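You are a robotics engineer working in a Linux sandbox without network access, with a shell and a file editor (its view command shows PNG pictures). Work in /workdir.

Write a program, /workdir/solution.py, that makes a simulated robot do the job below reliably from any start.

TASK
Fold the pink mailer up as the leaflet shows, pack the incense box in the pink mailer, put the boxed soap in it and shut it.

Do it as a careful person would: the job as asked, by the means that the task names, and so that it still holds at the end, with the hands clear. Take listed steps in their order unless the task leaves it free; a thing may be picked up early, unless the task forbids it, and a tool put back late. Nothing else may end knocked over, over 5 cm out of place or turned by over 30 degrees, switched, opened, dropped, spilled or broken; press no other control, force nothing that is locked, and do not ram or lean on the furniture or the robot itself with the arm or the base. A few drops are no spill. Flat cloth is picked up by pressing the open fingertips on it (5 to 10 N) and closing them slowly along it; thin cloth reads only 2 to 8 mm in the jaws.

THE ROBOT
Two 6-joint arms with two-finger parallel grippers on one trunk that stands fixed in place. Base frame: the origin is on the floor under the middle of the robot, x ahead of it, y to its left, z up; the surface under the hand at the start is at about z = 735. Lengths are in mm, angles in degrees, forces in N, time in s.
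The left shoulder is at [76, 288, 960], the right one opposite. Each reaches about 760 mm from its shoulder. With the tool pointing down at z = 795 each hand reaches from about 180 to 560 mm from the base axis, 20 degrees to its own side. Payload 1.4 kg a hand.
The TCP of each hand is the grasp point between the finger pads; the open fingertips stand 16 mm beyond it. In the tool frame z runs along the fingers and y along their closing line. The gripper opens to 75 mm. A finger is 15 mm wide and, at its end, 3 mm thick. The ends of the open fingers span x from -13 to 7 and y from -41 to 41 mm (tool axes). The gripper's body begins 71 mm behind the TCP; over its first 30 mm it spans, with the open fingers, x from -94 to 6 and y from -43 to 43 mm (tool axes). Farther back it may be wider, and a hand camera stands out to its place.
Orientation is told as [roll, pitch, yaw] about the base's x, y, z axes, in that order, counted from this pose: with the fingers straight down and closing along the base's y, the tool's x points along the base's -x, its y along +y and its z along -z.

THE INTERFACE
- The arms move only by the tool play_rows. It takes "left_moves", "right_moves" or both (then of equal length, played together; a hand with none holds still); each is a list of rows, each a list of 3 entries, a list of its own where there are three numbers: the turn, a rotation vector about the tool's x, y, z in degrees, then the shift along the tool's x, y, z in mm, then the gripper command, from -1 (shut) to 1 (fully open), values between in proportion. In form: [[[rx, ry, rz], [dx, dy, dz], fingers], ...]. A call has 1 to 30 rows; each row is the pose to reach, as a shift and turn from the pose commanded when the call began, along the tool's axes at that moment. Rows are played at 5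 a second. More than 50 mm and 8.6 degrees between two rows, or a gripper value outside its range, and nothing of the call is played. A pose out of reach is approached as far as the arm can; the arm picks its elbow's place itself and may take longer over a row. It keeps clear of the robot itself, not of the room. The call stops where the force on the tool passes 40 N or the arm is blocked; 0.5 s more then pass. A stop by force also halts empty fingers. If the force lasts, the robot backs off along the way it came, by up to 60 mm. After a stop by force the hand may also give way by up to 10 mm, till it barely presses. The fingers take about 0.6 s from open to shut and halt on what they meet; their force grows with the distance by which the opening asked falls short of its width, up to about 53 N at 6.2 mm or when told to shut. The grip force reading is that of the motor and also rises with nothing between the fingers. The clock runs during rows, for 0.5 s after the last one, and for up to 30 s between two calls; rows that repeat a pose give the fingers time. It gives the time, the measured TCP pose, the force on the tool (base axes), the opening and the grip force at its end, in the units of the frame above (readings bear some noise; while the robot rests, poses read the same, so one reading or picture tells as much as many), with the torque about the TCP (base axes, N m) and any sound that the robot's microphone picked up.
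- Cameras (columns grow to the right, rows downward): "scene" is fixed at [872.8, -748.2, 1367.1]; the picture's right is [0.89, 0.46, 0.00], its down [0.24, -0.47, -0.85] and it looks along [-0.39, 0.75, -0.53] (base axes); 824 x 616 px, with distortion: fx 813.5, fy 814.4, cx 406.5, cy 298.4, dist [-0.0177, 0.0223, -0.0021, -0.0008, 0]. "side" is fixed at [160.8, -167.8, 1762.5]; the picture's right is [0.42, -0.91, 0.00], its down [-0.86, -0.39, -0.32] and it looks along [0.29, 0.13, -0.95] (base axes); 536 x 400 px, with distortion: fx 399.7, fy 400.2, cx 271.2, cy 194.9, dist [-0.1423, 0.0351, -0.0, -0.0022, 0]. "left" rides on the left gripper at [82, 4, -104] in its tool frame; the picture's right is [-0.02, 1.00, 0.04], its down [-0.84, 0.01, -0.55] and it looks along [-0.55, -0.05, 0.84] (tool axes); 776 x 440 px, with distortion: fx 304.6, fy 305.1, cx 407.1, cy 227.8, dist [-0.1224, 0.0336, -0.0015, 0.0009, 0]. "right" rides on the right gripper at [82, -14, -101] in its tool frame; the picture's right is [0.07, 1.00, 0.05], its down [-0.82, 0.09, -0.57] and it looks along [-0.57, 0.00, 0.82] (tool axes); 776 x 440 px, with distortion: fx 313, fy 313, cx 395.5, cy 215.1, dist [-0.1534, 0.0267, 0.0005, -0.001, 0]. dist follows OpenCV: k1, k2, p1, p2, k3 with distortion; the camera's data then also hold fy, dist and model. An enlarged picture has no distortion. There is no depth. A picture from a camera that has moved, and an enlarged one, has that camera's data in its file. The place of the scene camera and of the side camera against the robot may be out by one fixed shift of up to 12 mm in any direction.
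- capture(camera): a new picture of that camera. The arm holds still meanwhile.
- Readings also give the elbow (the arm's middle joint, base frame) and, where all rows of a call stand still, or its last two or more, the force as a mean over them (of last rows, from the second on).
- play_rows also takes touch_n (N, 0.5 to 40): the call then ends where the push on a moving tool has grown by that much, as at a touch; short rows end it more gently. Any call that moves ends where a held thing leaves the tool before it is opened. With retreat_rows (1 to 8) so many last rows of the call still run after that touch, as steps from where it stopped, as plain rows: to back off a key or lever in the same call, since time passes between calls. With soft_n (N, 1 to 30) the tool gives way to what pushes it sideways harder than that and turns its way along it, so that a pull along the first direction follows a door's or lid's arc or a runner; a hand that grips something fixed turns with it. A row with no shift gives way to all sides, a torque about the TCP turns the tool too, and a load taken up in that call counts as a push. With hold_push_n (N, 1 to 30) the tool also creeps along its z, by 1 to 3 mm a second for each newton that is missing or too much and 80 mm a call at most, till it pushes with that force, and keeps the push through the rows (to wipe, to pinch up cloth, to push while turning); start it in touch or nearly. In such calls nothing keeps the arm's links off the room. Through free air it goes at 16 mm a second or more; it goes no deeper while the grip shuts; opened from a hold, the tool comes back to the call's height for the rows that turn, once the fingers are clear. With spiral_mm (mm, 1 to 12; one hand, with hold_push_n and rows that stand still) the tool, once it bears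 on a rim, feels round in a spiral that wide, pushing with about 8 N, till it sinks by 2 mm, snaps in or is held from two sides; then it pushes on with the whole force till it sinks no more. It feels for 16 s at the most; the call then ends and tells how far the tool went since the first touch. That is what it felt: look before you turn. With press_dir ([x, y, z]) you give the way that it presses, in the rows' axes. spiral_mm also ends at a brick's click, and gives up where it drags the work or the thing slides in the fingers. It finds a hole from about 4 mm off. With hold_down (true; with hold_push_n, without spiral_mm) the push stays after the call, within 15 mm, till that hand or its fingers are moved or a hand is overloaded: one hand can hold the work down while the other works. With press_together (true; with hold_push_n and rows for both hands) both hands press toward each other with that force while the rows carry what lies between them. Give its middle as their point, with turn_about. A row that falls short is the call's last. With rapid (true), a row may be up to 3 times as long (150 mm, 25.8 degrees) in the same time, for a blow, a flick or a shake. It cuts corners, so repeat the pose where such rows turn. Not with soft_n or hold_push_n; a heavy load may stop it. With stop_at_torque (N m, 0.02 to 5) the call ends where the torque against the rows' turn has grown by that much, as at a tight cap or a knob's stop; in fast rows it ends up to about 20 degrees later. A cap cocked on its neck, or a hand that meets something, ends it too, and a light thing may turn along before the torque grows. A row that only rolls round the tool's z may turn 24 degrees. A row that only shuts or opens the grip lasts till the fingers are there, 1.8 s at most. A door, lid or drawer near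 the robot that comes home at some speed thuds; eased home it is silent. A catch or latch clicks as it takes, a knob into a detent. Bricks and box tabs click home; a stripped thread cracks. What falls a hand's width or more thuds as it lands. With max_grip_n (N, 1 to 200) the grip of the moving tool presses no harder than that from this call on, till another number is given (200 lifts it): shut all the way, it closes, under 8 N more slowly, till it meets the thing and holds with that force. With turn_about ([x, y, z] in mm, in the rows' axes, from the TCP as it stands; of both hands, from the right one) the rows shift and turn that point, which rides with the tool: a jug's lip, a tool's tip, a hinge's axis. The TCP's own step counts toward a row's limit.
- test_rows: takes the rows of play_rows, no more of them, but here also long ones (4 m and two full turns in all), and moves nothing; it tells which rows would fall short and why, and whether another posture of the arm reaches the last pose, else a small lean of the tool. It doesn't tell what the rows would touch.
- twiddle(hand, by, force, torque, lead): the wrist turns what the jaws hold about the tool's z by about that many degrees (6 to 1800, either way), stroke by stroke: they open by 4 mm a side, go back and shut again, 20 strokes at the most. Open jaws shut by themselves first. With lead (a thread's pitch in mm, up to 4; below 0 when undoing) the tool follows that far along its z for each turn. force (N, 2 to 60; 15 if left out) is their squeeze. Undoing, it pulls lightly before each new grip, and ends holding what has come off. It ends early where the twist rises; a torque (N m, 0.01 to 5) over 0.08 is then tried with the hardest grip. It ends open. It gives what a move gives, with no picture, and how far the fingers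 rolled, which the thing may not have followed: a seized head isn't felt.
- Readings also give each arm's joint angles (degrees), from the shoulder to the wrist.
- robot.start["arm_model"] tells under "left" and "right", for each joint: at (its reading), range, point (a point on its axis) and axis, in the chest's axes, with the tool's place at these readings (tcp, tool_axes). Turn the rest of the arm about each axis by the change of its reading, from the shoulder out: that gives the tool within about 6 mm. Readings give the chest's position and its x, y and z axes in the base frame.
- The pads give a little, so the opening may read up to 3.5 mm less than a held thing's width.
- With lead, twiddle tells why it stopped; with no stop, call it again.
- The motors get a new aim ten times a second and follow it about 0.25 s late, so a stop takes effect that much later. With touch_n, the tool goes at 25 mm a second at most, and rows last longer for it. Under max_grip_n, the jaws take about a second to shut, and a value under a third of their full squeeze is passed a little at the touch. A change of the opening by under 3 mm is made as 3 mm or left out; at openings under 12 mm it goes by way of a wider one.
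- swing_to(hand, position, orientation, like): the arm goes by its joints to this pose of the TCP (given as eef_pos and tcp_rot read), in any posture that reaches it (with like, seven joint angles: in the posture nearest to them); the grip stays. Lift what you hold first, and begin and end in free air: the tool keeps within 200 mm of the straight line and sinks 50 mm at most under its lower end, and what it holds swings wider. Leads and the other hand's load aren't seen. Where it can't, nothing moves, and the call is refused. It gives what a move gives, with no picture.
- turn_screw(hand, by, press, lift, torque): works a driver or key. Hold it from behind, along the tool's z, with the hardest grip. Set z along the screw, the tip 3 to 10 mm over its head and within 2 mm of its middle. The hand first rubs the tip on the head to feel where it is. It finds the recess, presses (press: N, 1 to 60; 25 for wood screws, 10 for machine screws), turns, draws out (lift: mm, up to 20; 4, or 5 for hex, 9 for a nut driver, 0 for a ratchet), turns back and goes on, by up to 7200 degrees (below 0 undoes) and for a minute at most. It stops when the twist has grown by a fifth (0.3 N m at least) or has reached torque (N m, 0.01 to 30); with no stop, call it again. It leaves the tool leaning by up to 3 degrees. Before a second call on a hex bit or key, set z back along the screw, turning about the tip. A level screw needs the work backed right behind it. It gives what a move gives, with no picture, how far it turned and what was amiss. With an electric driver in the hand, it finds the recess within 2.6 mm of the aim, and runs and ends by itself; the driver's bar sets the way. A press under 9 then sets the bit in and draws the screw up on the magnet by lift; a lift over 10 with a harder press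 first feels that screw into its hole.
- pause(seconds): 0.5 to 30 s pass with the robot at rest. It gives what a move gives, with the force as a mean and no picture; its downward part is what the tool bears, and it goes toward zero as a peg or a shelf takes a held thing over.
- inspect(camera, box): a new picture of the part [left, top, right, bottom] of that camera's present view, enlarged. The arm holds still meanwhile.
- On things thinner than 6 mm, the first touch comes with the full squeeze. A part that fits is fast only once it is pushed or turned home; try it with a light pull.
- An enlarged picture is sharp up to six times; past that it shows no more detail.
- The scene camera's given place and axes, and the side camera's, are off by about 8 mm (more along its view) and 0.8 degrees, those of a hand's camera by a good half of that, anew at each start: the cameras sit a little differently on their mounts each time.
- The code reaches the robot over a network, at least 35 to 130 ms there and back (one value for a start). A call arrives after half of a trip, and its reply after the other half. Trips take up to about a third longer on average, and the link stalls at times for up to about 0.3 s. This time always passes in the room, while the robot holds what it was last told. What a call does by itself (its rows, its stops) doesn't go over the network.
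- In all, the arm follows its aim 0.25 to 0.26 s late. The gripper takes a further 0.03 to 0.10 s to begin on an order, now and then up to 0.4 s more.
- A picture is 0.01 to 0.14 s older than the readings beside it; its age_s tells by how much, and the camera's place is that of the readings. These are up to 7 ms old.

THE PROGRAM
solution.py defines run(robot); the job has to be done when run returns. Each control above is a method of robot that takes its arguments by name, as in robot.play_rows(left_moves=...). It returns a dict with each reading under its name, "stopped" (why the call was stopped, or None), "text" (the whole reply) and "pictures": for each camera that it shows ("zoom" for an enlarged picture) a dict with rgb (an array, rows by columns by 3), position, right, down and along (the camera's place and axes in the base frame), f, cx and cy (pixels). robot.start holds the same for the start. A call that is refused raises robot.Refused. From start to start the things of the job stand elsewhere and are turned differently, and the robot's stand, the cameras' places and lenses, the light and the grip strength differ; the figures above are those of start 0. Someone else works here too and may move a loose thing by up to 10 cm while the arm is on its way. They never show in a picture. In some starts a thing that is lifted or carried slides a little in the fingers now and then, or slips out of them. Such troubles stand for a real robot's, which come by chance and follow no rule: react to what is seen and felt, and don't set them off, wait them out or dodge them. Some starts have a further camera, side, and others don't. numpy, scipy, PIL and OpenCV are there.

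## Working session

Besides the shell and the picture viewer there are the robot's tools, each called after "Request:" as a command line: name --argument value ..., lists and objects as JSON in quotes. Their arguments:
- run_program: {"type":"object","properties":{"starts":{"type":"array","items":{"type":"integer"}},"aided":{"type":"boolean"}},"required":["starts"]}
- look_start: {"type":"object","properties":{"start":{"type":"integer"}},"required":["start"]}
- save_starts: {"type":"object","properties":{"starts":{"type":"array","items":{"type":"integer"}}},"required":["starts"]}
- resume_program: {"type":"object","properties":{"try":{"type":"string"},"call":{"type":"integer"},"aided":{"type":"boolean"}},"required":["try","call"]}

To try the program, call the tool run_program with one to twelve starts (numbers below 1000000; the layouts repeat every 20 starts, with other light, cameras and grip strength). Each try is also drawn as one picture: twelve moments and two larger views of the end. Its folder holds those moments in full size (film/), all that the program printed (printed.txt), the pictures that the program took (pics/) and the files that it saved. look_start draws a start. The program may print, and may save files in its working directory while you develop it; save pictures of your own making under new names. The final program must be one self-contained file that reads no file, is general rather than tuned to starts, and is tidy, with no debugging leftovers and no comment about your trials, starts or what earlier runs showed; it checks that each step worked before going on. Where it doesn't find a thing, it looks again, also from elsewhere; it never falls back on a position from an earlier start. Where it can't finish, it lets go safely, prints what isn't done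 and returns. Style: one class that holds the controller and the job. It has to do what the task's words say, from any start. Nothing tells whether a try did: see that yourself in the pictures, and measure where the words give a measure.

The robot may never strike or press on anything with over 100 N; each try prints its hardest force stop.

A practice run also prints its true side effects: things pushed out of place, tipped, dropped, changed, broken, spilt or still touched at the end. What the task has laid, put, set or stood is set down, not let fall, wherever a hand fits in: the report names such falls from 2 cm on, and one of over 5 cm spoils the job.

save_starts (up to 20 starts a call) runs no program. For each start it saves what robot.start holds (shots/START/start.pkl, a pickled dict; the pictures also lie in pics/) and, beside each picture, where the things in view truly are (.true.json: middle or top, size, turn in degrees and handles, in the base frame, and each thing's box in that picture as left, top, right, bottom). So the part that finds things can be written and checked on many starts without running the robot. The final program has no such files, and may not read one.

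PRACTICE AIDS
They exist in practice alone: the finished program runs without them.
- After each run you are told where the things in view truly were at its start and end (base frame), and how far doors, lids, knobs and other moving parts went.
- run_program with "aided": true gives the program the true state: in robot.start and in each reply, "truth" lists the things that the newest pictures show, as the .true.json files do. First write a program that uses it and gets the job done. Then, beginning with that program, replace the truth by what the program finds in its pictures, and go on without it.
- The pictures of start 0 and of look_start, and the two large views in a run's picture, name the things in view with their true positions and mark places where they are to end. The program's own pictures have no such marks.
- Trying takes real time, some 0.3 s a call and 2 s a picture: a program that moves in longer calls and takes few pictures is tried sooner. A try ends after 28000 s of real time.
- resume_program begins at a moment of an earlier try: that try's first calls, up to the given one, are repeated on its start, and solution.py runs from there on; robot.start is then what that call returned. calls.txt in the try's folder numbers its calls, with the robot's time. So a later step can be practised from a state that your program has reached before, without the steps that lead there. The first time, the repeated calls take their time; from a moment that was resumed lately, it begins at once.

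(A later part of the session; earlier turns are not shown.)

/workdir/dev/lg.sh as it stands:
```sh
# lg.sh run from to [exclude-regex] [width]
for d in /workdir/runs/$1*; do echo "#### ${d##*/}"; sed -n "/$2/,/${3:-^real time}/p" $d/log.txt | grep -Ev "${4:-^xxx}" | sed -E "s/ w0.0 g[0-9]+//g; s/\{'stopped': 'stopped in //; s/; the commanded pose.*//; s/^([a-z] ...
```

Request:
run_program --starts '[13,14,22,27]' --aided true

```text
start 13: the program ran to its end; ended at 269 s after 216 calls; force stops 1, the hardest at 40 N; side effects: mailer front is still touched; picture: runs/065_start13/film.png
truly, at the start (base frame, mm): pink mailer middle [342.0, -26.0, 727.0], turned -52.0 degrees; incense box middle [353.0, 299.0, 734.0], turned -86.0 degrees; pink mailer inside top [345.0, -23.0, 728.0], turned -52.0 degrees; boxed soap middle [364.0, -317.0, 735.0], turned -99.0 degrees; pink mailer left back ear middle [340.0, 121.0, 727.0], turned to 0.0 degrees (shut 90.0, open 0.0); pink mailer left outer wall middle [264.0, 73.0, 727.0], turned to -0.0 degrees (shut 90.0, open 0.0); pink mailer left wall top middle [243.0, 100.0, 727.0], turned to 0.0 degrees (shut 90.0, open 0.0); pink mailer left inner wall middle [222.0, 127.0, 727.0], turned to 0.0 degrees (shut 90.0, open 0.0); pink mailer left lid wing middle [418.0, 168.0, 727.0], turned to 0.0 degrees (shut 90.0, open 0.0); pink mailer back wall middle [413.0, 30.0, 727.0], turned to -0.0 degrees (shut 90.0, open 0.0); pink mailer front wall middle [271.0, -82.0, 727.0], turned to 0.0 degrees (shut 90.0, open 0.0); pink mailer right front ear middle [343.0, -172.0, 727.0], turned to -0.0 degrees (shut 90.0, open 0.0); pink mailer left front ear middle [200.0, 10.0, 727.0], turned to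 -0.0 degrees (shut 90.0, open 0.0); pink mailer right outer wall middle [419.0, -124.0, 727.0], turned to -0.0 degrees (shut 90.0, open 0.0); pink mailer lid middle [483.0, 85.0, 727.0], turned to -0.0 degrees (shut 90.0, open 0.0); pink mailer right wall top middle [440.0, -151.0, 727.0], turned to 0.0 degrees (shut 90.0, open 0.0)
truly, at the end (base frame, mm): pink mailer middle [373.0, -6.0, 727.0], turned -90.0 degrees; incense box middle [393.0, 423.0, 734.0], turned -60.0 degrees; pink mailer inside top [377.0, -6.0, 729.0], turned -90.0 degrees; boxed soap middle [389.0, -432.0, 735.0], turned -120.0 degrees; pink mailer front wall middle [312.0, -7.0, 758.0], turned to 87.3 degrees (shut 90.0, open 0.0); pink mailer left front ear middle [312.0, 110.0, 757.0], turned to 0.0 degrees (shut 90.0, open 0.0); pink mailer left outer wall middle [372.0, 119.0, 727.0], turned to 0.0 degrees (shut 90.0, open 0.0); pink mailer left wall top middle [372.0, 154.0, 727.0], turned to 0.0 degrees (shut 90.0, open 0.0); pink mailer right front ear middle [313.0, -123.0, 757.0], turned to 0.0 degrees (shut 90.0, open 0.0); pink mailer back wall middle [463.0, -5.0, 727.0], turned to 0.1 degrees (shut 90.0, open 0.0); pink mailer right outer wall middle [374.0, -131.0, 727.0], turned to 0.0 degrees (shut 90.0, open 0.0); pink mailer left back ear middle [461.0, 111.0, 727.0], turned to 0.0 degrees (shut 90.0, open 0.0); pink mailer left inner wall middle [371.0, 188.0, 727.0], turned to 0.0 degrees (shut 90.0, open 0.0); pink mailer right wall top middle [374.0, -166.0, 727.0], turned to -0.0 degrees (shut 90.0, open 0.0); pink mailer right inner wall middle [374.0, -200.0, 727.0], turned to 0.0 degrees (shut 90.0, open 0.0); pink mailer right back ear middle [463.0, -122.0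, 727.0], turned to 0.1 degrees (shut 90.0, open 0.0)
truly, parts that move: pink mailer left back ear turns from 90 (shut) to 0 (open) degrees: 0 at the start, 0 to 0 on the way, 0 at the end; pink mailer left outer wall turns from 90 (shut) to 0 (open) degrees: -0 at the start, -0 to 0.1 on the way, 0 at the end; pink mailer left wall top turns from 90 (shut) to 0 (open) degrees: 0 at the start, 0 to 0 on the way, 0 at the end; pink mailer left inner wall turns from 90 (shut) to 0 (open) degrees: 0 at the start, 0 to 0 on the way, 0 at the end; pink mailer left lid wing turns from 90 (shut) to 0 (open) degrees: 0 at the start, 0 to 0 on the way, 0 at the end; pink mailer back wall turns from 90 (shut) to 0 (open) degrees: -0 at the start, -0 to 0.1 on the way, 0.1 at the end; pink mailer front wall turns from 90 (shut) to 0 (open) degrees: 0 at the start, 0 to 88.7 on the way, 87.3 at the end; pink mailer right front ear turns from 90 (shut) to 0 (open) degrees: -0 at the start, -0 to -0 on the way, 0 at the end

start 14: the program ran to its end; ended at 1180 s after 856 calls; force stops 0; side effects: none; picture: runs/065_start14/film.png
truly, at the start (base frame, mm): pink mailer middle [419.0, -46.0, 745.0], turned -113.0 degrees; incense box middle [421.0, 310.0, 753.0], turned -90.0 degrees; pink mailer inside top [422.0, -47.0, 747.0], turned -113.0 degrees; boxed soap middle [439.0, -341.0, 754.0], turned -99.0 degrees; pink mailer left front ear middle [383.0, 96.0, 745.0], turned to -0.0 degrees (shut 90.0, open 0.0); pink mailer front wall middle [336.0, -10.0, 745.0], turned to 0.0 degrees (shut 90.0, open 0.0); pink mailer left outer wall middle [468.0, 69.0, 745.0], turned to -0.0 degrees (shut 90.0, open 0.0); pink mailer left wall top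 middle [482.0, 101.0, 745.0], turned to 0.0 degrees (shut 90.0, open 0.0); pink mailer left inner wall middle [496.0, 133.0, 745.0], turned to 0.0 degrees (shut 90.0, open 0.0); pink mailer right front ear middle [291.0, -117.0, 745.0], turned to -0.0 degrees (shut 90.0, open 0.0); pink mailer left back ear middle [547.0, 26.0, 745.0], turned to 0.0 degrees (shut 90.0, open 0.0); pink mailer back wall middle [502.0, -82.0, 745.0], turned to -0.0 degrees (shut 90.0, open 0.0); pink mailer right outer wall middle [369.0, -160.0, 745.0], turned to -0.0 degrees (shut 90.0, open 0.0); pressing board middle [466.0, 69.0, 638.0], turned -89.0 degrees; pink mailer right wall top middle [355.0, -192.0, 745.0], turned to 0.0 degrees (shut 90.0, open 0.0); pink mailer right back ear middle [454.0, -188.0, 745.0], turned to 0.0 degrees (shut 90.0, open 0.0)
truly, at the end (base frame, mm): pink mailer middle [424.0, 0.0, 745.0], turned -69.0 degrees; incense box middle [457.0, 18.0, 756.0], turned -71.0 degrees; pink mailer inside top [428.0, 1.0, 747.0], turned -69.0 degrees; boxed soap middle [418.0, -15.0, 757.0], turned -70.0 degrees; pink mailer left wall top middle [392.0, 84.0, 808.0], turned to 87.9 degrees (shut 90.0, open 0.0); pink mailer right wall top middle [456.0, -85.0, 809.0], turned to 81.6 degrees (shut 90.0, open 0.0); pink mailer right front ear middle [425.0, -96.0, 776.0], turned to 89.5 degrees (shut 90.0, open 0.0); pink mailer left front ear middle [361.0, 72.0, 776.0], turned to 89.5 degrees (shut 90.0, open 0.0); pink mailer left outer wall middle [391.0, 87.0, 777.0], turned to 89.6 degrees (shut 90.0, open 0.0); pink mailer left lid wing middle [395.0, 77.0, 782.0], turned to 89.1 degrees (shut 90.0, open 0.0); pink mailer left inner wall middle [393.0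, 81.0, 777.0], turned to 91.5 degrees (shut 90.0, open 0.0); pink mailer right lid wing middle [454.0, -77.0, 782.0], turned to 89.1 degrees (shut 90.0, open 0.0); pink mailer right outer wall middle [457.0, -88.0, 777.0], turned to 89.6 degrees (shut 90.0, open 0.0); pink mailer right inner wall middle [454.0, -81.0, 778.0], turned to 97.7 degrees (shut 90.0, open 0.0); pink mailer left back ear middle [422.0, 95.0, 775.0], turned to 89.5 degrees (shut 90.0, open 0.0); pink mailer right back ear middle [486.0, -73.0, 775.0], turned to 89.5 degrees (shut 90.0, open 0.0)
truly, parts that move: pink mailer left front ear turns from 90 (shut) to 0 (open) degrees: -0 at the start, -4.5 to 156.7 on the way, 89.5 at the end; pink mailer front wall turns from 90 (shut) to 0 (open) degrees: 0 at the start, 0 to 137.9 on the way, 89.2 at the end; pink mailer left outer wall turns from 90 (shut) to 0 (open) degrees: -0 at the start, -0 to 90.4 on the way, 89.6 at the end; pink mailer left wall top turns from 90 (shut) to 0 (open) degrees: 0 at the start, 0 to 98.2 on the way, 87.9 at the end; pink mailer left inner wall turns from 90 (shut) to 0 (open) degrees: 0 at the start, 0 to 109.3 on the way, 91.5 at the end; pink mailer right front ear turns from 90 (shut) to 0 (open) degrees: -0 at the start, -4.5 to 155.1 on the way, 89.5 at the end; pink mailer left back ear turns from 90 (shut) to 0 (open) degrees: 0 at the start, -2.5 to 144.3 on the way, 89.5 at the end; pink mailer back wall turns from 90 (shut) to 0 (open) degrees: -0 at the start, -0 to 136.3 on the way, 91.2 at the end

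start 22: the program ran to its end; ended at 1191 s after 842 calls; force stops 0; side effects: none; picture: runs/065_start22/film.png
truly, at the start (base frame, mm): pink mailer middle [379.0, -27.0, 730.0], turned -107.0 degrees; incense box middle [482.0, 290.0, 738.0], turned -96.0 degrees; pink mailer inside top [383.0, -28.0, 732.0], turned -107.0 degrees; boxed soap middle [430.0, -348.0, 739.0], turned -135.0 degrees; pink mailer left front ear middle [329.0, 110.0, 730.0], turned to -0.0 degrees (shut 90.0, open 0.0); pink mailer left outer wall middle [417.0, 92.0, 730.0], turned to -0.0 degrees (shut 90.0, open 0.0); pink mailer front wall middle [293.0, 0.0, 730.0], turned to 0.0 degrees (shut 90.0, open 0.0); pink mailer left wall top middle [427.0, 126.0, 730.0], turned to 0.0 degrees (shut 90.0, open 0.0); pink mailer left inner wall middle [437.0, 158.0, 730.0], turned to 0.0 degrees (shut 90.0, open 0.0); pink mailer right outer wall middle [342.0, -146.0, 730.0], turned to -0.0 degrees (shut 90.0, open 0.0); pink mailer right wall top middle [332.0, -180.0, 730.0], turned to 0.0 degrees (shut 90.0, open 0.0); pink mailer right front ear middle [260.0, -112.0, 730.0], turned to -0.0 degrees (shut 90.0, open 0.0); pink mailer right inner wall middle [322.0, -212.0, 730.0], turned to 0.0 degrees (shut 90.0, open 0.0); pink mailer left back ear middle [499.0, 58.0, 730.0], turned to 0.0 degrees (shut 90.0, open 0.0); pink mailer right back ear middle [430.0, -164.0, 730.0], turned to 0.0 degrees (shut 90.0, open 0.0); pink mailer back wall middle [466.0, -54.0, 730.0], turned to -0.0 degrees (shut 90.0, open 0.0)
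truly, at the end (base frame, mm): pink mailer middle [484.0, -153.0, 730.0], turned -95.0 degrees; incense box middle [524.0, -154.0, 741.0], turned -95.0 degrees; pink mailer inside top [488.0, -153.0, 732.0], turned -95.0 degrees; boxed soap middle [471.0, -161.0, 742.0], turned -95.0 degrees; pink mailer tuck flap middle [503.0, -155.0, 921.0], turned to 50.9 degrees (shut 90.0, open 0.0); pink mailer right lid wing middle [504.0, -242.0, 848.0], turned to 79.3 degrees (shut 90.0, open 0.0); pink mailer right wall top middle [476.0, -243.0, 794.0], turned to 84.0 degrees (shut 90.0, open 0.0); pink mailer front wall middle [426.0, -148.0, 762.0], turned to 89.9 degrees (shut 90.0, open 0.0); pink mailer right front ear middle [443.0, -240.0, 761.0], turned to 89.5 degrees (shut 90.0, open 0.0); pink mailer lid middle [534.0, -158.0, 850.0], turned to 7.4 degrees (shut 90.0, open 0.0); pink mailer right inner wall middle [476.0, -239.0, 763.0], turned to 95.3 degrees (shut 90.0, open 0.0); pink mailer right outer wall middle [476.0, -246.0, 762.0], turned to 89.6 degrees (shut 90.0, open 0.0); pink mailer left lid wing middle [520.0, -70.0, 848.0], turned to 80.9 degrees (shut 90.0, open 0.0); pink mailer right back ear middle [508.0, -246.0, 760.0], turned to 89.5 degrees (shut 90.0, open 0.0); pink mailer left wall top middle [493.0, -63.0, 793.0], turned to 94.9 degrees (shut 90.0, open 0.0); pink mailer left front ear middle [460.0, -60.0, 761.0], turned to 89.5 degrees (shut 90.0, open 0.0)
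truly, parts that move: pink mailer left front ear turns from 90 (shut) to 0 (open) degrees: -0 at the start, -5.1 to 159.3 on the way, 89.5 at the end; pink mailer left outer wall turns from 90 (shut) to 0 (open) degrees: -0 at the start, -0.1 to 90.4 on the way, 89.6 at the end; pink mailer front wall turns from 90 (shut) to 0 (open) degrees: 0 at the start, 0 to 138.3 on the way, 89.9 at the end; pink mailer left wall top turns from 90 (shut) to 0 (open) degrees: 0 at the start, 0 to 98.7 on the way, 94.9 at the end; pink mailer left inner wall turns from 90 (shut) to 0 (open) degrees: 0 at the start, 0 to 109.5 on the way, 85.4 at the end; pink mailer right outer wall turns from 90 (shut) to 0 (open) degrees: -0 at the start, -0 to 90.4 on the way, 89.6 at the end; pink mailer right wall top turns from 90 (shut) to 0 (open) degrees: 0 at the start, 0 to 99.1 on the way, 84 at the end; pink mailer right front ear turns from 90 (shut) to 0 (open) degrees: -0 at the start, -5.1 to 157.1 on the way, 89.5 at the end

start 27: the program ran to its end; ended at 305 s after 235 calls; force stops 1, the hardest at 40 N; side effects: mailer front is still touched; picture: runs/065_start27/film.png
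truly, at the start (base frame, mm): pink mailer middle [368.0, 136.0, 734.0], turned -54.0 degrees; incense box middle [346.0, 380.0, 742.0], turned -84.0 degrees; pink mailer inside top [371.0, 138.0, 736.0], turned -54.0 degrees; boxed soap middle [391.0, -290.0, 743.0], turned -99.0 degrees; pink mailer left inner wall middle [253.0, 292.0, 734.0], turned to 0.0 degrees (shut 90.0, open 0.0); pink mailer left wall top middle [273.0, 265.0, 734.0], turned to 0.0 degrees (shut 90.0, open 0.0); pink mailer left lid wing middle [451.0, 327.0, 734.0], turned to 0.0 degrees (shut 90.0, open 0.0); pink mailer left back ear middle [371.0, 282.0, 734.0], turned to 0.0 degrees (shut 90.0, open 0.0); pink mailer left outer wall middle [294.0, 237.0, 734.0], turned to -0.0 degrees (shut 90.0, open 0.0)
truly, at the end (base frame, mm): pink mailer middle [376.0, -4.0, 734.0], turned -90.0 degrees; incense box middle [392.0, 421.0, 742.0], turned -180.0 degrees; pink mailer inside top [380.0, -4.0, 736.0], turned -90.0 degrees; boxed soap middle [391.0, -424.0, 743.0], turned -120.0 degrees; pink mailer front wall middle [315.0, -4.0, 765.0], turned to 86.6 degrees (shut 90.0, open 0.0); pink mailer left front ear middle [314.0, 112.0, 764.0], turned to 0.0 degrees (shut 90.0, open 0.0); pink mailer left outer wall middle [375.0, 121.0, 734.0], turned to 0.0 degrees (shut 90.0, open 0.0); pink mailer left wall top middle [375.0, 156.0, 734.0], turned to -0.0 degrees (shut 90.0, open 0.0); pink mailer right front ear middle [315.0, -121.0, 764.0], turned to 0.0 degrees (shut 90.0, open 0.0); pink mailer back wall middle [466.0, -4.0, 734.0], turned to 0.0 degrees (shut 90.0, open 0.0); pink mailer left inner wall middle [375.0, 190.0, 734.0], turned to 0.0 degrees (shut 90.0, open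 0.0); pink mailer left back ear middle [464.0, 112.0, 734.0], turned to 0.1 degrees (shut 90.0, open 0.0); pink mailer right outer wall middle [376.0, -129.0, 734.0], turned to 0.0 degrees (shut 90.0, open 0.0); pink mailer right wall top middle [376.0, -164.0, 734.0], turned to -0.0 degrees (shut 90.0, open 0.0); pink mailer right inner wall middle [376.0, -198.0, 734.0], turned to 0.0 degrees (shut 90.0, open 0.0); pink mailer right back ear middle [465.0, -120.0, 734.0], turned to 0.1 degrees (shut 90.0, open 0.0)
truly, parts that move: pink mailer left inner wall turns from 90 (shut) to 0 (open) degrees: 0 at the start, 0 to 0 on the way, 0 at the end; pink mailer left wall top turns from 90 (shut) to 0 (open) degrees: 0 at the start, 0 to 0 on the way, -0 at the end; pink mailer left lid wing turns from 90 (shut) to 0 (open) degrees: 0 at the start, 0 to 0 on the way, 0 at the end; pink mailer left back ear turns from 90 (shut) to 0 (open) degrees: 0 at the start, 0 to 0.1 on the way, 0.1 at the end; pink mailer left outer wall turns from 90 (shut) to 0 (open) degrees: -0 at the start, -0 to 0.2 on the way, 0 at the end; pink mailer left front ear turns from 90 (shut) to 0 (open) degrees: -0 at the start, -0 to -0 on the way, 0 at the end; pink mailer back wall turns from 90 (shut) to 0 (open) degrees: -0 at the start, -0 to 2.3 on the way, 0 at the end; pink mailer lid turns from 90 (shut) to 0 (open) degrees: -0 at the start, -0 to -0 on the way, 0 at the end
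```

View /workdir/runs/065_start14/film.png

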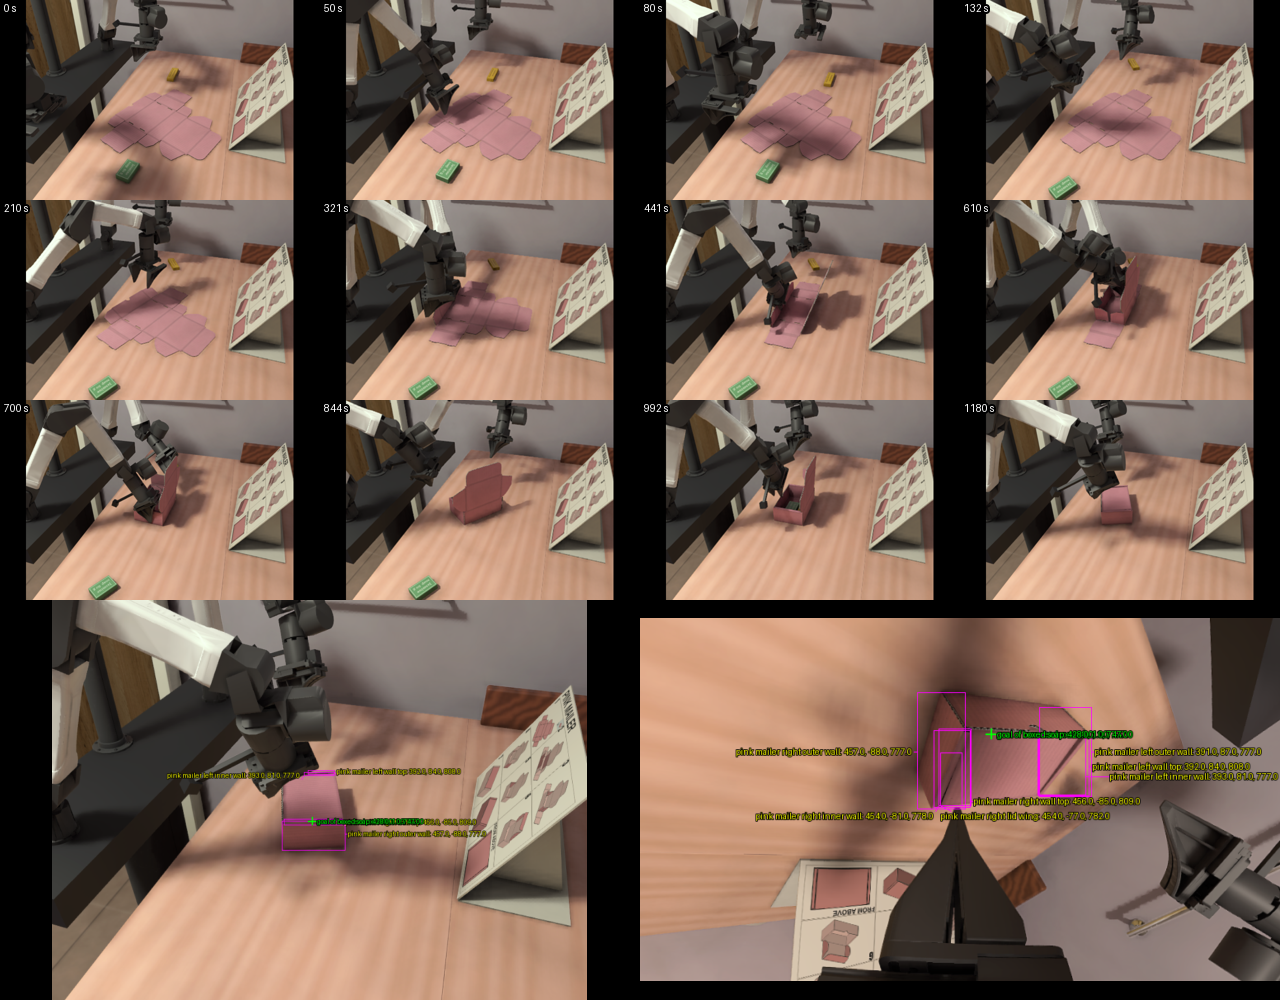

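```bash
cd /workdir; sh dev/lg.sh 065_start13 "mark front"; sh dev/lg.sh 065_start27 "mark front"; grep "  !" runs/065_start{13,27}/log.txt | cut -c1-120; sh dev/lg.sh 065_start22 "mark sides" "" "^(a[0-9]|xx)" 170
```

```text
#### 065_start13
== mark front call 199 t 245.8
  ! 211 play_rows row 4 (left hand): the held thing left the tool
pinched [373, -6, 727] y-90 t0 F:87 | L -23.3,-51.0,29.6 e 6.7,8.0,7.6 F -1,-2,1 w2.6 g20 | R 160.7,-50.9,169.7 e -0.7,-0.6,-0.3 F 0,-0,1
FAILED the front wall could not be pinched
real time 357 calls 216
#### 065_start27
== mark front call 222 t 285.3
pinched [376, -4, 734] y-90 t0 F:87 B:0 | L -22.1,-46.5,31.4 e 7.9,12.5,9.4 F 0,-1,2 w2.6 g19
FAILED the front wall could not be pinched
real time 376 calls 235
runs/065_start13/log.txt:  ! 122 play_rows {'stopped': 'stopped in row 2 (left hand): the force on the tool passed its l
runs/065_start13/log.txt:  ! 211 play_rows {'stopped': 'stopped in row 4 (left hand): the held thing left the tool; the 
runs/065_start27/log.txt:  ! 170 play_rows {'stopped': 'stopped in row 6 (left hand): the force on the tool passed its l
#### 065_start22
== mark sides call 493 t 702.2
pinched [427, -5, 731] y-93 t0 | L -29.1,-56.2,11.6 e 0.9,2.8,2.6 F 0,-1,0 w2.4 g25
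look39 x 418(-1) y 1(-0) yaw -50(+0) lid 0(+1)
item40 left incense box [-2.2 -1.   0.5]
gripped [422, -4, 730] y-50 t0 | L -341.1,253.2,7.0 e -0.5,-1.1,-0.0 F 1,1,0 w35.1 g11
down | L -6.3,3.4,11.5 e -0.3,-0.6,2.5 F -0,1,1 w35.1 g12
pushed [424, -3, 730] y-50 t0 | L -7.3,18.1,10.4 e -1.3,2.1,-0.6 F 1,-0,0
item43 left incense box [ 3.8 -2.2  0. ]
look44 x 420(-1) y 3(+0) yaw -50(+0) lid 0(+1)
incense! F:90? B:90? tuck:1 Lfe:90 Lbe:90 Lo:90 Lt:89 Li:90 Rfe:90? Rbe:90? Ro:90 Rt:84 Ri:96 
== mark incense call 559 t 784.7
pinched [424, -3, 731] y-50 t0 | R 29.5,-59.1,10.2 e -0.5,-0.1,1.2 F -1,-1,-1 w2.4 g25
look46 x 418(-1) y 1(+0) yaw -130(+0) lid 0(+1)
item47 right boxed soap [ 2.5  1.6 -0.3]
gripped [422, -5, 730] y-130 t0 | R 345.7,247.2,5.8 e 1.2,-1.2,-1.2 F -0,1,-0 w45.9 g12
down | R 6.8,-12.2,9.2 e 0.8,-0.2,0.2 F 1,0,1 w45.9 g12
item49 right boxed soap [1.5 2.3 0.3]
item50 right incense box [3.5 1.8 0.8]
look51 x 417(-0) y 2(-0) yaw -129(+1) lid 1(+2)
pinched [423, -4, 730] y-130 t0 | R 27.4,-57.9,9.2 e -2.6,1.1,0.2 F -1,1,1 w2.4 g23
look52 x 418(-1) y -1(+0) yaw -90(-0) lid 0(+1)
soap! [423, -6, 730] y-90 t0 F:90? B:90? tuck:1? Lfe:90 Lbe:90 Lo:90 Lt:89 Li:90 Rfe:90 Rbe:90 Ro:90 Rt:84 Ri:95 
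== mark soap call 653 t 898.8
look54 x 418(-1) y -1(+0) yaw -90(-0) lid 0(+1)
pinched | L -160.3,-60.0,169.7 e -0.4,0.4,-0.3 F 0,-1,-0 | R 29.1,-58.2,8.8 e -0.9,0.8,-0.2 F 0,-1,2 w2.4 g23
over [428, -16, 730] y-95 t0 lid:7 tuck:-1 Lw:47 | L -69.3,62.7,126.1 e -20.0,23.9,5.7 F -5,-0,1 | R 33.2,-56.7,8.7 e 3.2,2.3,-0.3 F 3,-1,5 w2.7 g24
look56 x 410(-1) y 2(-1) yaw -89(+0) lid 4(-4) left wing 25(+0)
over [420, -9, 730] y-91 t0 B:91? lid:-4 Lw:140 | L -49.2,43.5,121.3 e -2.4,4.9,2.5 F -2,-1,-1 | R 31.3,-55.0,8.7 e 0.4,-3.1,-0.3 F 1,-0,1 w2.4 g23
look58 x 415(-1) y -3(+0) yaw -91(+0) lid -1(+3) left wing 82(+1)
look59 x 417(+1) y -3(-0) yaw -90(+1) lid 0(+2)
pinched [420, -8, 730] y-91 t0 B:89 lid:-2? Lw:81 | L -29.9,-60.2,8.4 e 0.1,-1.2,-0.6 F -0,-0,1 w2.4 g23 | R 159.6,-63.6,170.3 e 0.2,-0.8,0.3 F 1,-0,-1
over [426, 3, 730] y-86 t0 lid:8 Rw:48 | L -34.4,-58.8,8.5 e -4.4,0.2,-0.5 F -4,-2,4 w2.7 g23 | R 67.0,63.2,123.8 e 17.6,24.5,3.4 F 5,0,2
look61 x 408(-1) y -5(+1) yaw -92(+1) lid 4(-4) right wing 26(+0)
over [419, -5, 730] y-90 t0 B:91? lid:-4 Rw:138 | L -32.0,-54.3,8.3 e -1.7,-3.6,-0.7 F -1,0,1 w2.4 g22 | R 48.5,43.3,122.0 e 1.7,4.6,3.2 F 2,-2,-0
look63 x 415(+0) y -0(-0) yaw -90(-0) lid -0(+3) right wing 81(+1)
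wings! F:90 B:89 lid:-1 tuck:-1? Lfe:90 Lbe:90 Lo:90 Lt:89 Li:90 Lw:81 Rfe:90? Rbe:90? Ro:90? Rt:84 Ri:95 Rw:80 
== mark wings call 750 t 1049.8
pinched [420, -6, 730] y-91 t0 | L -31.0,-58.9,9.5 e -1.0,0.1,0.5 F 1,0,-1 w2.4 g27
look65 x 424(+0) y 1(+0) yaw -71(+0) lid 0(+1)
== mark turned call 776 t 1077.3
pinched [427, -4, 731] y-73 t0 lid:1 tuck:-0 | L -3.5,68.5,37.3 e -0.5,1.5,-0.7 F 0,1,0 | R 48.6,55.9,199.8 e 0.6,-3.1,-4.7 F 0,-1,-0 w2.4 g35
twisted [430, -4, 731] y-71 t0 tuck:88 | R 48.0,42.0,178.7 e 0.0,2.1,-1.8 F 1,-1,3 w2.4 g36
look66 x 425(-1) y 1(-0) yaw -71(-0) lid 2(+1) tuck 47(+0)
(np.float64(2.4), np.float64(46.6)) [429, -4, 730] y-71 t0 tuck:46 | L -167.0,-47.4,170.3 e -0.9,1.4,0.3 F -0,-1,-0 | R 4.5,30.9,210.1 e 0.5,3.7,2.2 F -0,3,0
(15, np.float64(51.6), 1.3) B:91 lid:11 tuck:59 | R 4.2,-1.1,195.2 e 0.2,4.0,0.6 F -0,3,1
(24, np.float64(64.6), 2.3) lid:19 tuck:73 | R 4.7,-21.2,175.7 e 0.7,5.5,1.3 F -2,2,2
(37, np.float64(68.6), 2.3) [430, -4, 730] y-71 t0 lid:24 tuck:81 | R 3.4,-32.2,161.8 e -0.6,16.7,12.3 F -1,1,2
(50, np.float64(70.6), 2.3) lid:7 tuck:51 | R 6.8,-58.9,120.3 e 2.8,5.9,-1.4 F 1,-0,0
over [460, -68, 730] y-91 t0 B:90 lid:8 Lw:108 | L 3.9,42.3,95.0 e 3.9,3.0,14.4 F -1,1,4 w70.5 g0
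t85 [456, -72, 730] y-91 t0 | L 6.1,33.8,94.7 e 6.1,-5.5,14.1 F -2,-1,4 w70.5 g0 | R 8.4,-49.7,113.3 e 4.4,9.8,-0.1 F -1,-1,-1
t100 | R 5.8,-33.8,112.7 e 1.8,18.2,6.4 F 0,2,-1
settled Lw:106 | L 5.3,36.9,92.8 e 5.3,-2.4,12.2 F 1,3,10 w70.2 g0 | R 4.1,-52.2,106.5 e 0.1,-0.2,0.2 F -0,2,-0
l53 Lw:105 | L 4.3,35.3,90.8 e 4.3,-2.9,11.3 F 1,-0,12 w69.9 g0 | R 5.6,-43.6,98.7 e 1.6,3.1,2.0 F -0,1,-0
l60 lid:7 | L 4.3,32.6,88.0 e 4.3,-3.3,11.4 F -0,-1,12 w69.9 g0 | R 4.7,-48.5,83.7 e 0.7,1.4,0.0 F -1,1,-0
l67 Lt:90 | L 4.1,29.7,85.1 e 4.1,-4.2,11.6 F 1,-2,12 w69.9 g0 | R 4.2,-51.2,70.0 e 0.2,0.1,-0.2 F -0,-0,0
look70 x 427(-25) y -11(+55) yaw -65(+26) lid 76(+68) tuck 120(+70)
look71 x 453(+0) y -65(+1) yaw -91(+0) lid 93(+85) tuck 83(+32)
look72 x 452(-28) y -68(+80) yaw -96(-1) lid 92(+85)
look73 x 481(+0) y -147(+0) yaw -95(+0) lid 91(+84)
shut! [484, -153, 730] y-95 t0 F:90 B:91? lid:7 tuck:51 Lfe:90 Lbe:90? Lo:90? Lt:95 Li:85? Lw:81 Rfe:90 Rbe:90 Ro:90 Rt:84 Ri:95 Rw:79 
== mark shut call 842 t 1184.7
real time 2043 calls 842
```

```bash
cd /workdir; sh dev/lg.sh 065_start14 "mark soap" "" "^pinched" 150 | sed 's/np.float64//g'; sh dev/lg.sh 065_start22 "mark front" "mark sides" "^(a[3-7]|a9|xx)" 150
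```

```text
#### 065_start14
== mark soap call 677 t 917.5
look61 x 418(-0) y 2(-0) yaw -90(+0) lid -0(+0)
over [431, -7, 745] y-95 t0 lid:7 Lw:48 | L -68.1,65.1,127.2 e -18.8,25.9,6.6 F -5,2,-0 | R 33.7,-57.1,9.2 e 3.7,1.9,0.2 F 3,-1,5 w2.9 g23
look63 x 410(-0) y 4(-1) yaw -89(+0) lid 3(-4) left wing 26(+1)
over [421, 2, 745] y-91 t0 B:91? lid:-4 tuck:-1 Lw:146 | L -48.0,44.1,122.6 e -1.2,4.8,3.5 F -2,-2,1 | R 31.2,-56.2,8.9 e 1.1,-4.0,-0.1 F 0,0,1 w2.5 g
look65 x 414(-0) y 1(-1) yaw -90(-0) lid 0(+4) left wing 84(-0)
look66 x 414(+0) y 1(-1) yaw -90(+0) lid -1(+0)
over [427, 13, 745] y-86 t0 lid:8 Rw:48 | L -33.3,-56.9,10.5 e -3.3,2.1,1.5 F -2,-2,3 w2.7 g21 | R 64.7,65.1,126.7 e 15.4,25.2,5.9 F 6,-0,2
look68 x 407(-1) y -1(-0) yaw -92(+0) lid 5(-2) right wing 26(+0)
over [419, 5, 745] y-89 t0 B:91? lid:-4 Rw:144 | L -31.4,-55.5,10.2 e -1.0,-2.6,1.2 F -1,-0,0 w2.5 g20 | R 47.4,44.1,119.3 e 0.7,6.4,0.8 F 2,-3,0
look70 x 412(+0) y 4(-0) yaw -90(+0) lid 0(+4) right wing 82(-0)
wings! [419, 5, 745] y-90 t0 F:90 B:89 lid:-1 tuck:-1? Lfe:90 Lbe:90 Lo:90 Lt:88 Li:92 Lw:84 Rfe:90 Rbe:90? Ro:90? Rt:82 Ri:98? Rw:83 
== mark wings call 773 t 1063.4
look72 x 424(+1) y 0(-1) yaw -71(+0) lid 0(+1)
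== mark turned call 799 t 1090.2
twisted [430, 1, 745] y-71 t0 tuck:87 | R 49.0,39.7,179.2 e 1.0,-0.1,-1.3 F 0,-2,1 w2.1 g38
look73 x 424(+1) y -0(-0) yaw -71(+0) lid 4(+3) tuck 44(-3)
((4.0), (44.0)) lid:2 tuck:48 | L -166.3,-48.2,169.3 e 0.6,-0.9,-0.7 F 1,1,-0 | R 2.8,27.0,209.3 e -1.2,2.4,1.1 F -0,1,0
(15, (49.0), 1.3) B:91 lid:10 tuck:60 | R 4.2,-3.4,196.0 e 0.2,0.8,-0.1 F -1,2,2
(24, (62.0), 2.3) lid:18 tuck:72 | R 4.8,-23.7,176.9 e 0.8,2.9,0.8 F -0,1,3
(37, (66.0), 2.3) lid:30 tuck:77 Lw:86 Rw:85 | R 4.6,-43.0,154.6 e 0.6,6.2,3.4 F -1,1,2
(50, (68.0), 2.3) lid:44 tuck:79 Lw:88 Rw:88 | R 5.1,-60.8,126.4 e 1.1,4.7,3.0 F -1,-0,3
over [431, 2, 745] y-71 t0 lid:46 tuck:75 | L 0.5,41.6,84.4 e 0.5,2.3,3.8 F 1,1,1 w71.6 g0
t85 [432, 2, 745] y-71 t0 lid:49 tuck:88 | L 0.4,41.0,83.2 e 0.4,1.8,2.6 F 1,4,0 w71.6 g0 | R 6.1,-57.8,112.5 e 2.1,1.7,-0.9 F 1,-3,2
t100 tuck:103 | R 5.8,-48.9,107.8 e 1.8,3.2,1.5 F 1,-6,2
settled | L -0.1,40.6,81.7 e -0.1,1.3,1.1 F -0,0,0 w71.6 g1 | R 4.4,-49.8,107.1 e 0.4,2.2,0.7 F 0,-2,2
l53 lid:52 tuck:111 | L 0.1,39.2,80.9 e 0.1,1.0,1.4 F 1,4,0 w71.6 g1 | R 3.6,-47.0,96.2 e -0.4,-0.3,-0.6 F -0,-3,1
l60 [431, 2, 745] y-70 t0 lid:60 tuck:110 | L 0.2,36.6,76.7 e 0.2,0.7,0.1 F 2,6,1 w68.9 g1 | R 3.6,-51.5,83.0 e -0.4,-1.7,-0.7 F 1,-2,-1
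l67 lid:66 | L 0.2,33.8,74.1 e 0.2,-0.1,0.6 F 1,3,2 w68.9 g1 | R 3.6,-51.9,70.8 e -0.4,-0.6,0.5 F 2,-3,0
look77 x 420(-1) y -0(-0) yaw -70(+0) lid 80(+2) tuck 99(-1)
look78 x 416(-1) y -2(-1) yaw -69(+0) lid 93(+2)
shut! [424, 0, 745] y-69 t0 F:89? B:91? lid:91? tuck:88? Lfe:90 Lbe:90 Lo:90 Lt:88 Li:92 Lw:89 Rfe:90 Rbe:90 Ro:90 Rt:82 Ri:98 Rw:89 
== mark shut call 856 t 1179.0
real time 1997 calls 856
#### 065_start22
== mark front call 181 t 224.0
  ! 190 play_rows row 3 (left hand): the held thing left the tool
  ! 191 swing_to {'stopped': 'stopped (left hand): the held thing left the tool
  ! 196 play_rows row 2 (left hand): the held thing left the tool
pinched [379, -13, 730] y-91 t0 F:87 | L -22.3,-47.0,28.8 e 7.7,12.0,6.8 F -0,-1,2 w2.4 g27 | R 155.6,-49.3,164.0 e -4.7,-3.4,-6.0 F 1,1,-0
creased [371, -11, 730] y-92 t0 F:138 Lfe:-3 Rfe:-3 | L -24.8,-32.1,18.8 e 5.2,10.9,4.7 F -0,-2,4 w2.4 g28
look15 x 364(-0) y -7(-0) yaw -91(+1) front 80(+1)
crease! [368, -12, 730] y-92 t0 F:80 Lfe:-1 Rfe:-1 
== mark crease call 215 t 270.5
pinched [369, -12, 731] y-91 t0 F:90 | L -29.3,-58.5,9.5 e 0.7,0.5,0.5 F -0,-1,1 w2.7 g16 | R 228.4,-30.6,117.9 e -5.6,-0.9,-7.1 F 0,-1,1
tipped [364, -17, 786] y-97 t15 F:60 | L -33.2,-62.5,66.9 e -3.2,-3.5,-4.1 F 1,-0,-0 w2.7 g16 | R 148.6,256.0,17.8 e -0.0,0.2,-0.2 F 0,1,0
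under [365, -16, 790] y-96 t13 F:63 | R 59.2,253.7,13.3 e 0.6,-2.2,-4.7 F -1,0,0
resting [370, -12, 736] y-91 t5 F:79 B:2 lid:1 | L -30.2,-72.9,81.7 e -0.2,-0.2,-0.3 F 1,-0,0 w47.4 g0 | R 58.8,257.2,21.7 e 0.2,1.3,3.7 F -1,0,0
held [371, -12, 730] y-91 t0 B:6 lid:5 | L -40.8,-2.5,2.1 e -0.8,-2.5,2.1 F 0,-0,21 | R 59.4,257.3,19.3 e 0.8,1.5,1.3 F -0,1,-1
a23 B:17 lid:11 | R 63.3,240.2,67.2 e 5.4,-1.7,-10.4 F 0,5,-2
a80 B:83 lid:10 | R 53.2,76.6,194.7 e 1.9,-3.7,-2.8 F 0,4,0
a116 B:121 | R 47.5,-46.0,169.4 e 1.6,-4.3,-1.3 F -1,3,1
a137 B:136 lid:12 tuck:1 | R 45.3,-94.2,122.2 e 2.3,1.5,-1.0 F -1,2,0
look20 x 369(-0) y -6(-2) yaw -89(+0) back 76(+0) front 80(+1) lid 1(-0)
back! F:79? B:76? lid:1? tuck:1? Lfe:-1 Lbe:-1 Rfe:-1 Rbe:-1 
== mark back call 278 t 375.8
pinched [375, -10, 731] y-89 t0 F:90 B:74 | L -245.9,-30.0,125.2 e 1.0,-0.2,0.2 F -1,0,-0 | R 29.6,-57.9,9.5 e -0.4,1.1,0.5 F -0,-1,0 w2.4 g23
look22 x 419(-0) y 3(+1) yaw -90(+0) back 70(-1)
over [423, -3, 730] y-90 t0 B:64 lid:0 Lbe:146 | L -56.7,44.8,35.1 e 0.0,4.6,1.1 F -1,-3,2 | R 32.6,-59.4,8.7 e -0.4,1.6,0.7 F -1,1,2 w2.4 g23
look24 x 420(+0) y 3(+1) yaw -90(+0) back 63(-1) left back ear 86(+2)
over [429, -6, 731] y-91 t0 F:88 Lfe:159 Lbe:84 | L -57.2,-36.6,26.3 e -0.5,-3.6,-2.2 F -1,1,0 | R 33.8,-55.9,9.2 e 0.8,5.7,1.2 F 1,0,1 w2.4 g23
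look26 x 425(-1) y 0(+1) yaw -91(+0) front 88(-0) left front ear 93(+1)
look27 x 425(-0) y -1(-0) yaw -90(+0) front 80(-0) back 64(-1)
== mark left call 337 t 467.0
pushed [429, -6, 730] y-91 t0 F:80 B:88 Lfe:92 Rw:2 | L -93.9,3.6,5.6 e -2.4,-5.4,-0.4 F -0,-2,9 w21.9 g0 | R 116.8,72.2,121.8 e 0.8,0.3,-0.4 F -0,-0,
clamped [427, -5, 730] y-92 t0 B:90 Lbe:91 | L -90.7,6.5,4.7 e -0.7,-2.5,-1.3 F -1,-3,12 w2.7 g9
pinched [428, -5, 731] y-91 t0 F:88 | R 29.8,-60.5,8.0 e -0.2,-1.5,-0.9 F 1,0,1 w2.4 g24
look29 x 425(+0) y -1(-1) yaw -91(-0) front 87(-1) back 90(+0) lid 0(-0)
== mark square call 372 t 517.9
over [428, -5, 730] y-92 t0 Rbe:154 Rw:-0 | R 57.4,36.5,30.1 e 0.6,3.6,1.6 F 0,-2,0
look31 x 424(-1) y -1(-1) yaw -92(+0) back 90(+0) right back ear 92(+2)
over Rfe:157 Rbe:90 | R 55.5,-38.2,28.5 e -1.3,-4.0,-1.2 F -0,0,0
look33 x 424(-0) y -1(-0) yaw -91(+1) front 88(-0) right front ear 93(+2)
ears! [428, -6, 730] y-92 t0 F:88 B:90 tuck:1? Lfe:91 Lbe:91 Rfe:91 Rbe:90 
== mark ears call 398 t 567.7
straight lid:-6 | R 55.3,64.1,161.5 e 0.3,-0.6,-0.9 F 0,-4,0
look35 x 424(-0) y -1(-0) yaw -91(+1) back 90(-0) lid 0(+1)
tilted [430, -4, 741] y-92 t7 lid:-1 Lo:6 | L -91.4,10.4,8.5 e -0.3,1.4,-0.8 F 1,1,-2 w2.4 g27 | R 245.6,-19.5,7.0 e 0.6,0.5,0.4 F -1,-1,0
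down [429, -4, 730] y-92 t0 Lo:1 Ro:6 Rt:3 Ri:2 | L -91.5,7.9,5.3 e -1.6,-1.1,-1.7 F -2,-2,8 w2.4 g26 | R 212.6,-19.8,2.4 e 1.2,0.2,1.1 F -0,-1,0
(18, 9, 8) [429, -4, 730] y-93 t0 Ro:18 Rt:10 Ri:9 | R 199.5,-18.7,46.6 e -0.5,1.3,0.6 F 2,2,-1
(40, 6, 6) [429, -4, 730] y-92 t0 Ro:38 Rt:9 Ri:8 | R 174.9,-14.1,80.3 e -0.5,-2.3,-1.5 F 1,0,1
(65, 6, 6) Ro:65 Rt:7 Ri:7 | R 133.2,6.2,107.2 e -0.6,-2.4,-1.7 F 0,1,0
(89, 7, 7) Ro:90 | R 84.2,25.1,115.3 e -0.7,0.1,-0.5 F 0,-0,0
(91, 20, 16) Rt:27 Ri:14 | R 86.1,26.8,88.5 e -2.0,1.8,1.1 F 2,0,2 w64.5 g0
(91, 46, 15) Rt:52 | R 74.5,24.8,74.1 e -1.2,-0.2,-0.2 F 1,1,2 w64.5 g0
d0 Rt:92 Ri:11 | R 76.1,18.0,46.2 e 5.6,-7.0,-11.4 F 1,-1,2 w64.5 g0
d15 Rt:99 Ri:15 | R 73.6,18.9,40.5 e 4.0,-6.1,-8.6 F -0,-1,3 w57.6 g0
d35 Ri:27 | R 72.1,20.1,33.5 e -0.0,-4.9,-4.5 F 0,-1,3 w48.9 g0
d55 Ri:47 | R 77.7,22.2,27.2 e 0.2,-2.8,-3.7 F 1,-1,3 w35.1 g0
low Rfe:90 Ri:53 | R 75.9,27.0,17.5 e -2.1,2.0,1.5 F -1,1,1 w38.4 g0
squeezed [428, -4, 730] y-93 t0 Rt:73 Ri:107 | R 88.8,25.4,18.4 e -1.2,0.4,0.4 F -1,0,-0 w8.7 g29
  ! 433 play_rows {'heard': 'click, click'}
eased Rt:82 Ri:98
opened Ri:97 | R 91.5,24.4,18.0 e 2.5,-0.6,0.0 F -1,0,0 w29.7 g0
look36 x 424(-1) y 2(+1) yaw -93(+0)
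== mark one call 448 t 641.2
tilted [427, -6, 741] y-94 t7 Lbe:84? Rt:84 | L -245.7,-20.5,7.5 e -0.8,-0.5,0.9 F 1,1,-0 | R 92.2,10.5,10.7 e 1.1,1.5,1.4 F -0,-1,1 w8.7 g28
down [426, -6, 730] y-93 t0 Lo:6 Lt:3 Li:3 | L -211.7,-21.0,2.4 e -0.3,-1.0,1.2 F -1,-0,-2 | R 92.1,9.0,8.7 e 2.2,0.0,1.7 F 2,-2,10 w8.7 g28
(18, 9, 8) Lo:19 Lt:9 Li:8 | L -200.5,-19.8,46.3 e -0.6,0.2,0.3 F -1,1,-2
(40, 6, 6) Lo:39 | L -176.0,-13.7,81.1 e -0.6,-1.8,-0.7 F -1,3,-2
(65, 6, 6) Lbe:88 Lo:65 Lt:7 Li:6 | L -134.3,7.3,108.8 e -0.5,-1.3,-0.1 F -2,1,-2
(89, 7, 7) Lbe:90 Lo:90 | L -85.1,26.5,116.7 e -0.2,1.5,0.8 F -1,-1,1
(91, 20, 16) Lt:26 Li:14 | L -89.1,28.3,88.2 e -1.0,3.3,0.8 F -2,1,-1 w63.9 g0
(91, 46, 15) Lt:51 | L -77.9,26.3,74.1 e -2.1,1.3,-0.1 F -1,-1,3 w66.9 g0
d0 Lt:90 Li:11 | L -77.0,18.0,47.8 e -6.5,-7.0,-9.8 F -0,-1,2 w63.9 g0
d15 Lo:89 Lt:98 Li:15 | L -75.3,19.1,41.0 e -5.7,-5.9,-8.1 F -1,-2,3 w57.9 g1
d35 Li:28 | L -74.9,21.2,33.9 e -2.7,-3.8,-4.1 F 1,-0,4 w49.2 g0
d55 Li:44 | L -76.9,21.5,29.4 e 0.6,-3.5,-1.5 F 1,-1,2 w37.8 g0
low Lfe:90 Li:54 | L -75.8,27.6,17.6 e 2.2,2.6,1.6 F -0,-1,2 w36.9 g0
squeezed Lt:69 Li:109 | L -88.0,26.5,18.6 e 2.0,1.5,0.6 F -1,-1,6 w10.5 g18
eased Lt:71 | L -88.8,27.8,19.2 e -0.8,2.8,4.2 F -2,-1,2 w8.7 g38
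  ! 477 play_rows {'heard': 'click, click'}
eased Lt:89 Li:92 | L -88.8,23.6,12.4 e -0.8,-1.4,-2.6 F 0,-0,13 w8.7 g36
opened Li:90 | L -86.4,27.9,17.1 e 2.6,2.9,-0.9 F 0,-0,1 w29.7 g0
look37 x 420(-2) y -0(+0) yaw -93(+0) lid 0(+1)
sides! F:89? B:90? lid:-1? tuck:1? Lfe:90 Lbe:90 Lo:90 Lt:89 Li:90 Rfe:90 Rbe:90 Ro:90 Rt:84 Ri:96 
== mark sides call 493 t 702.2
```

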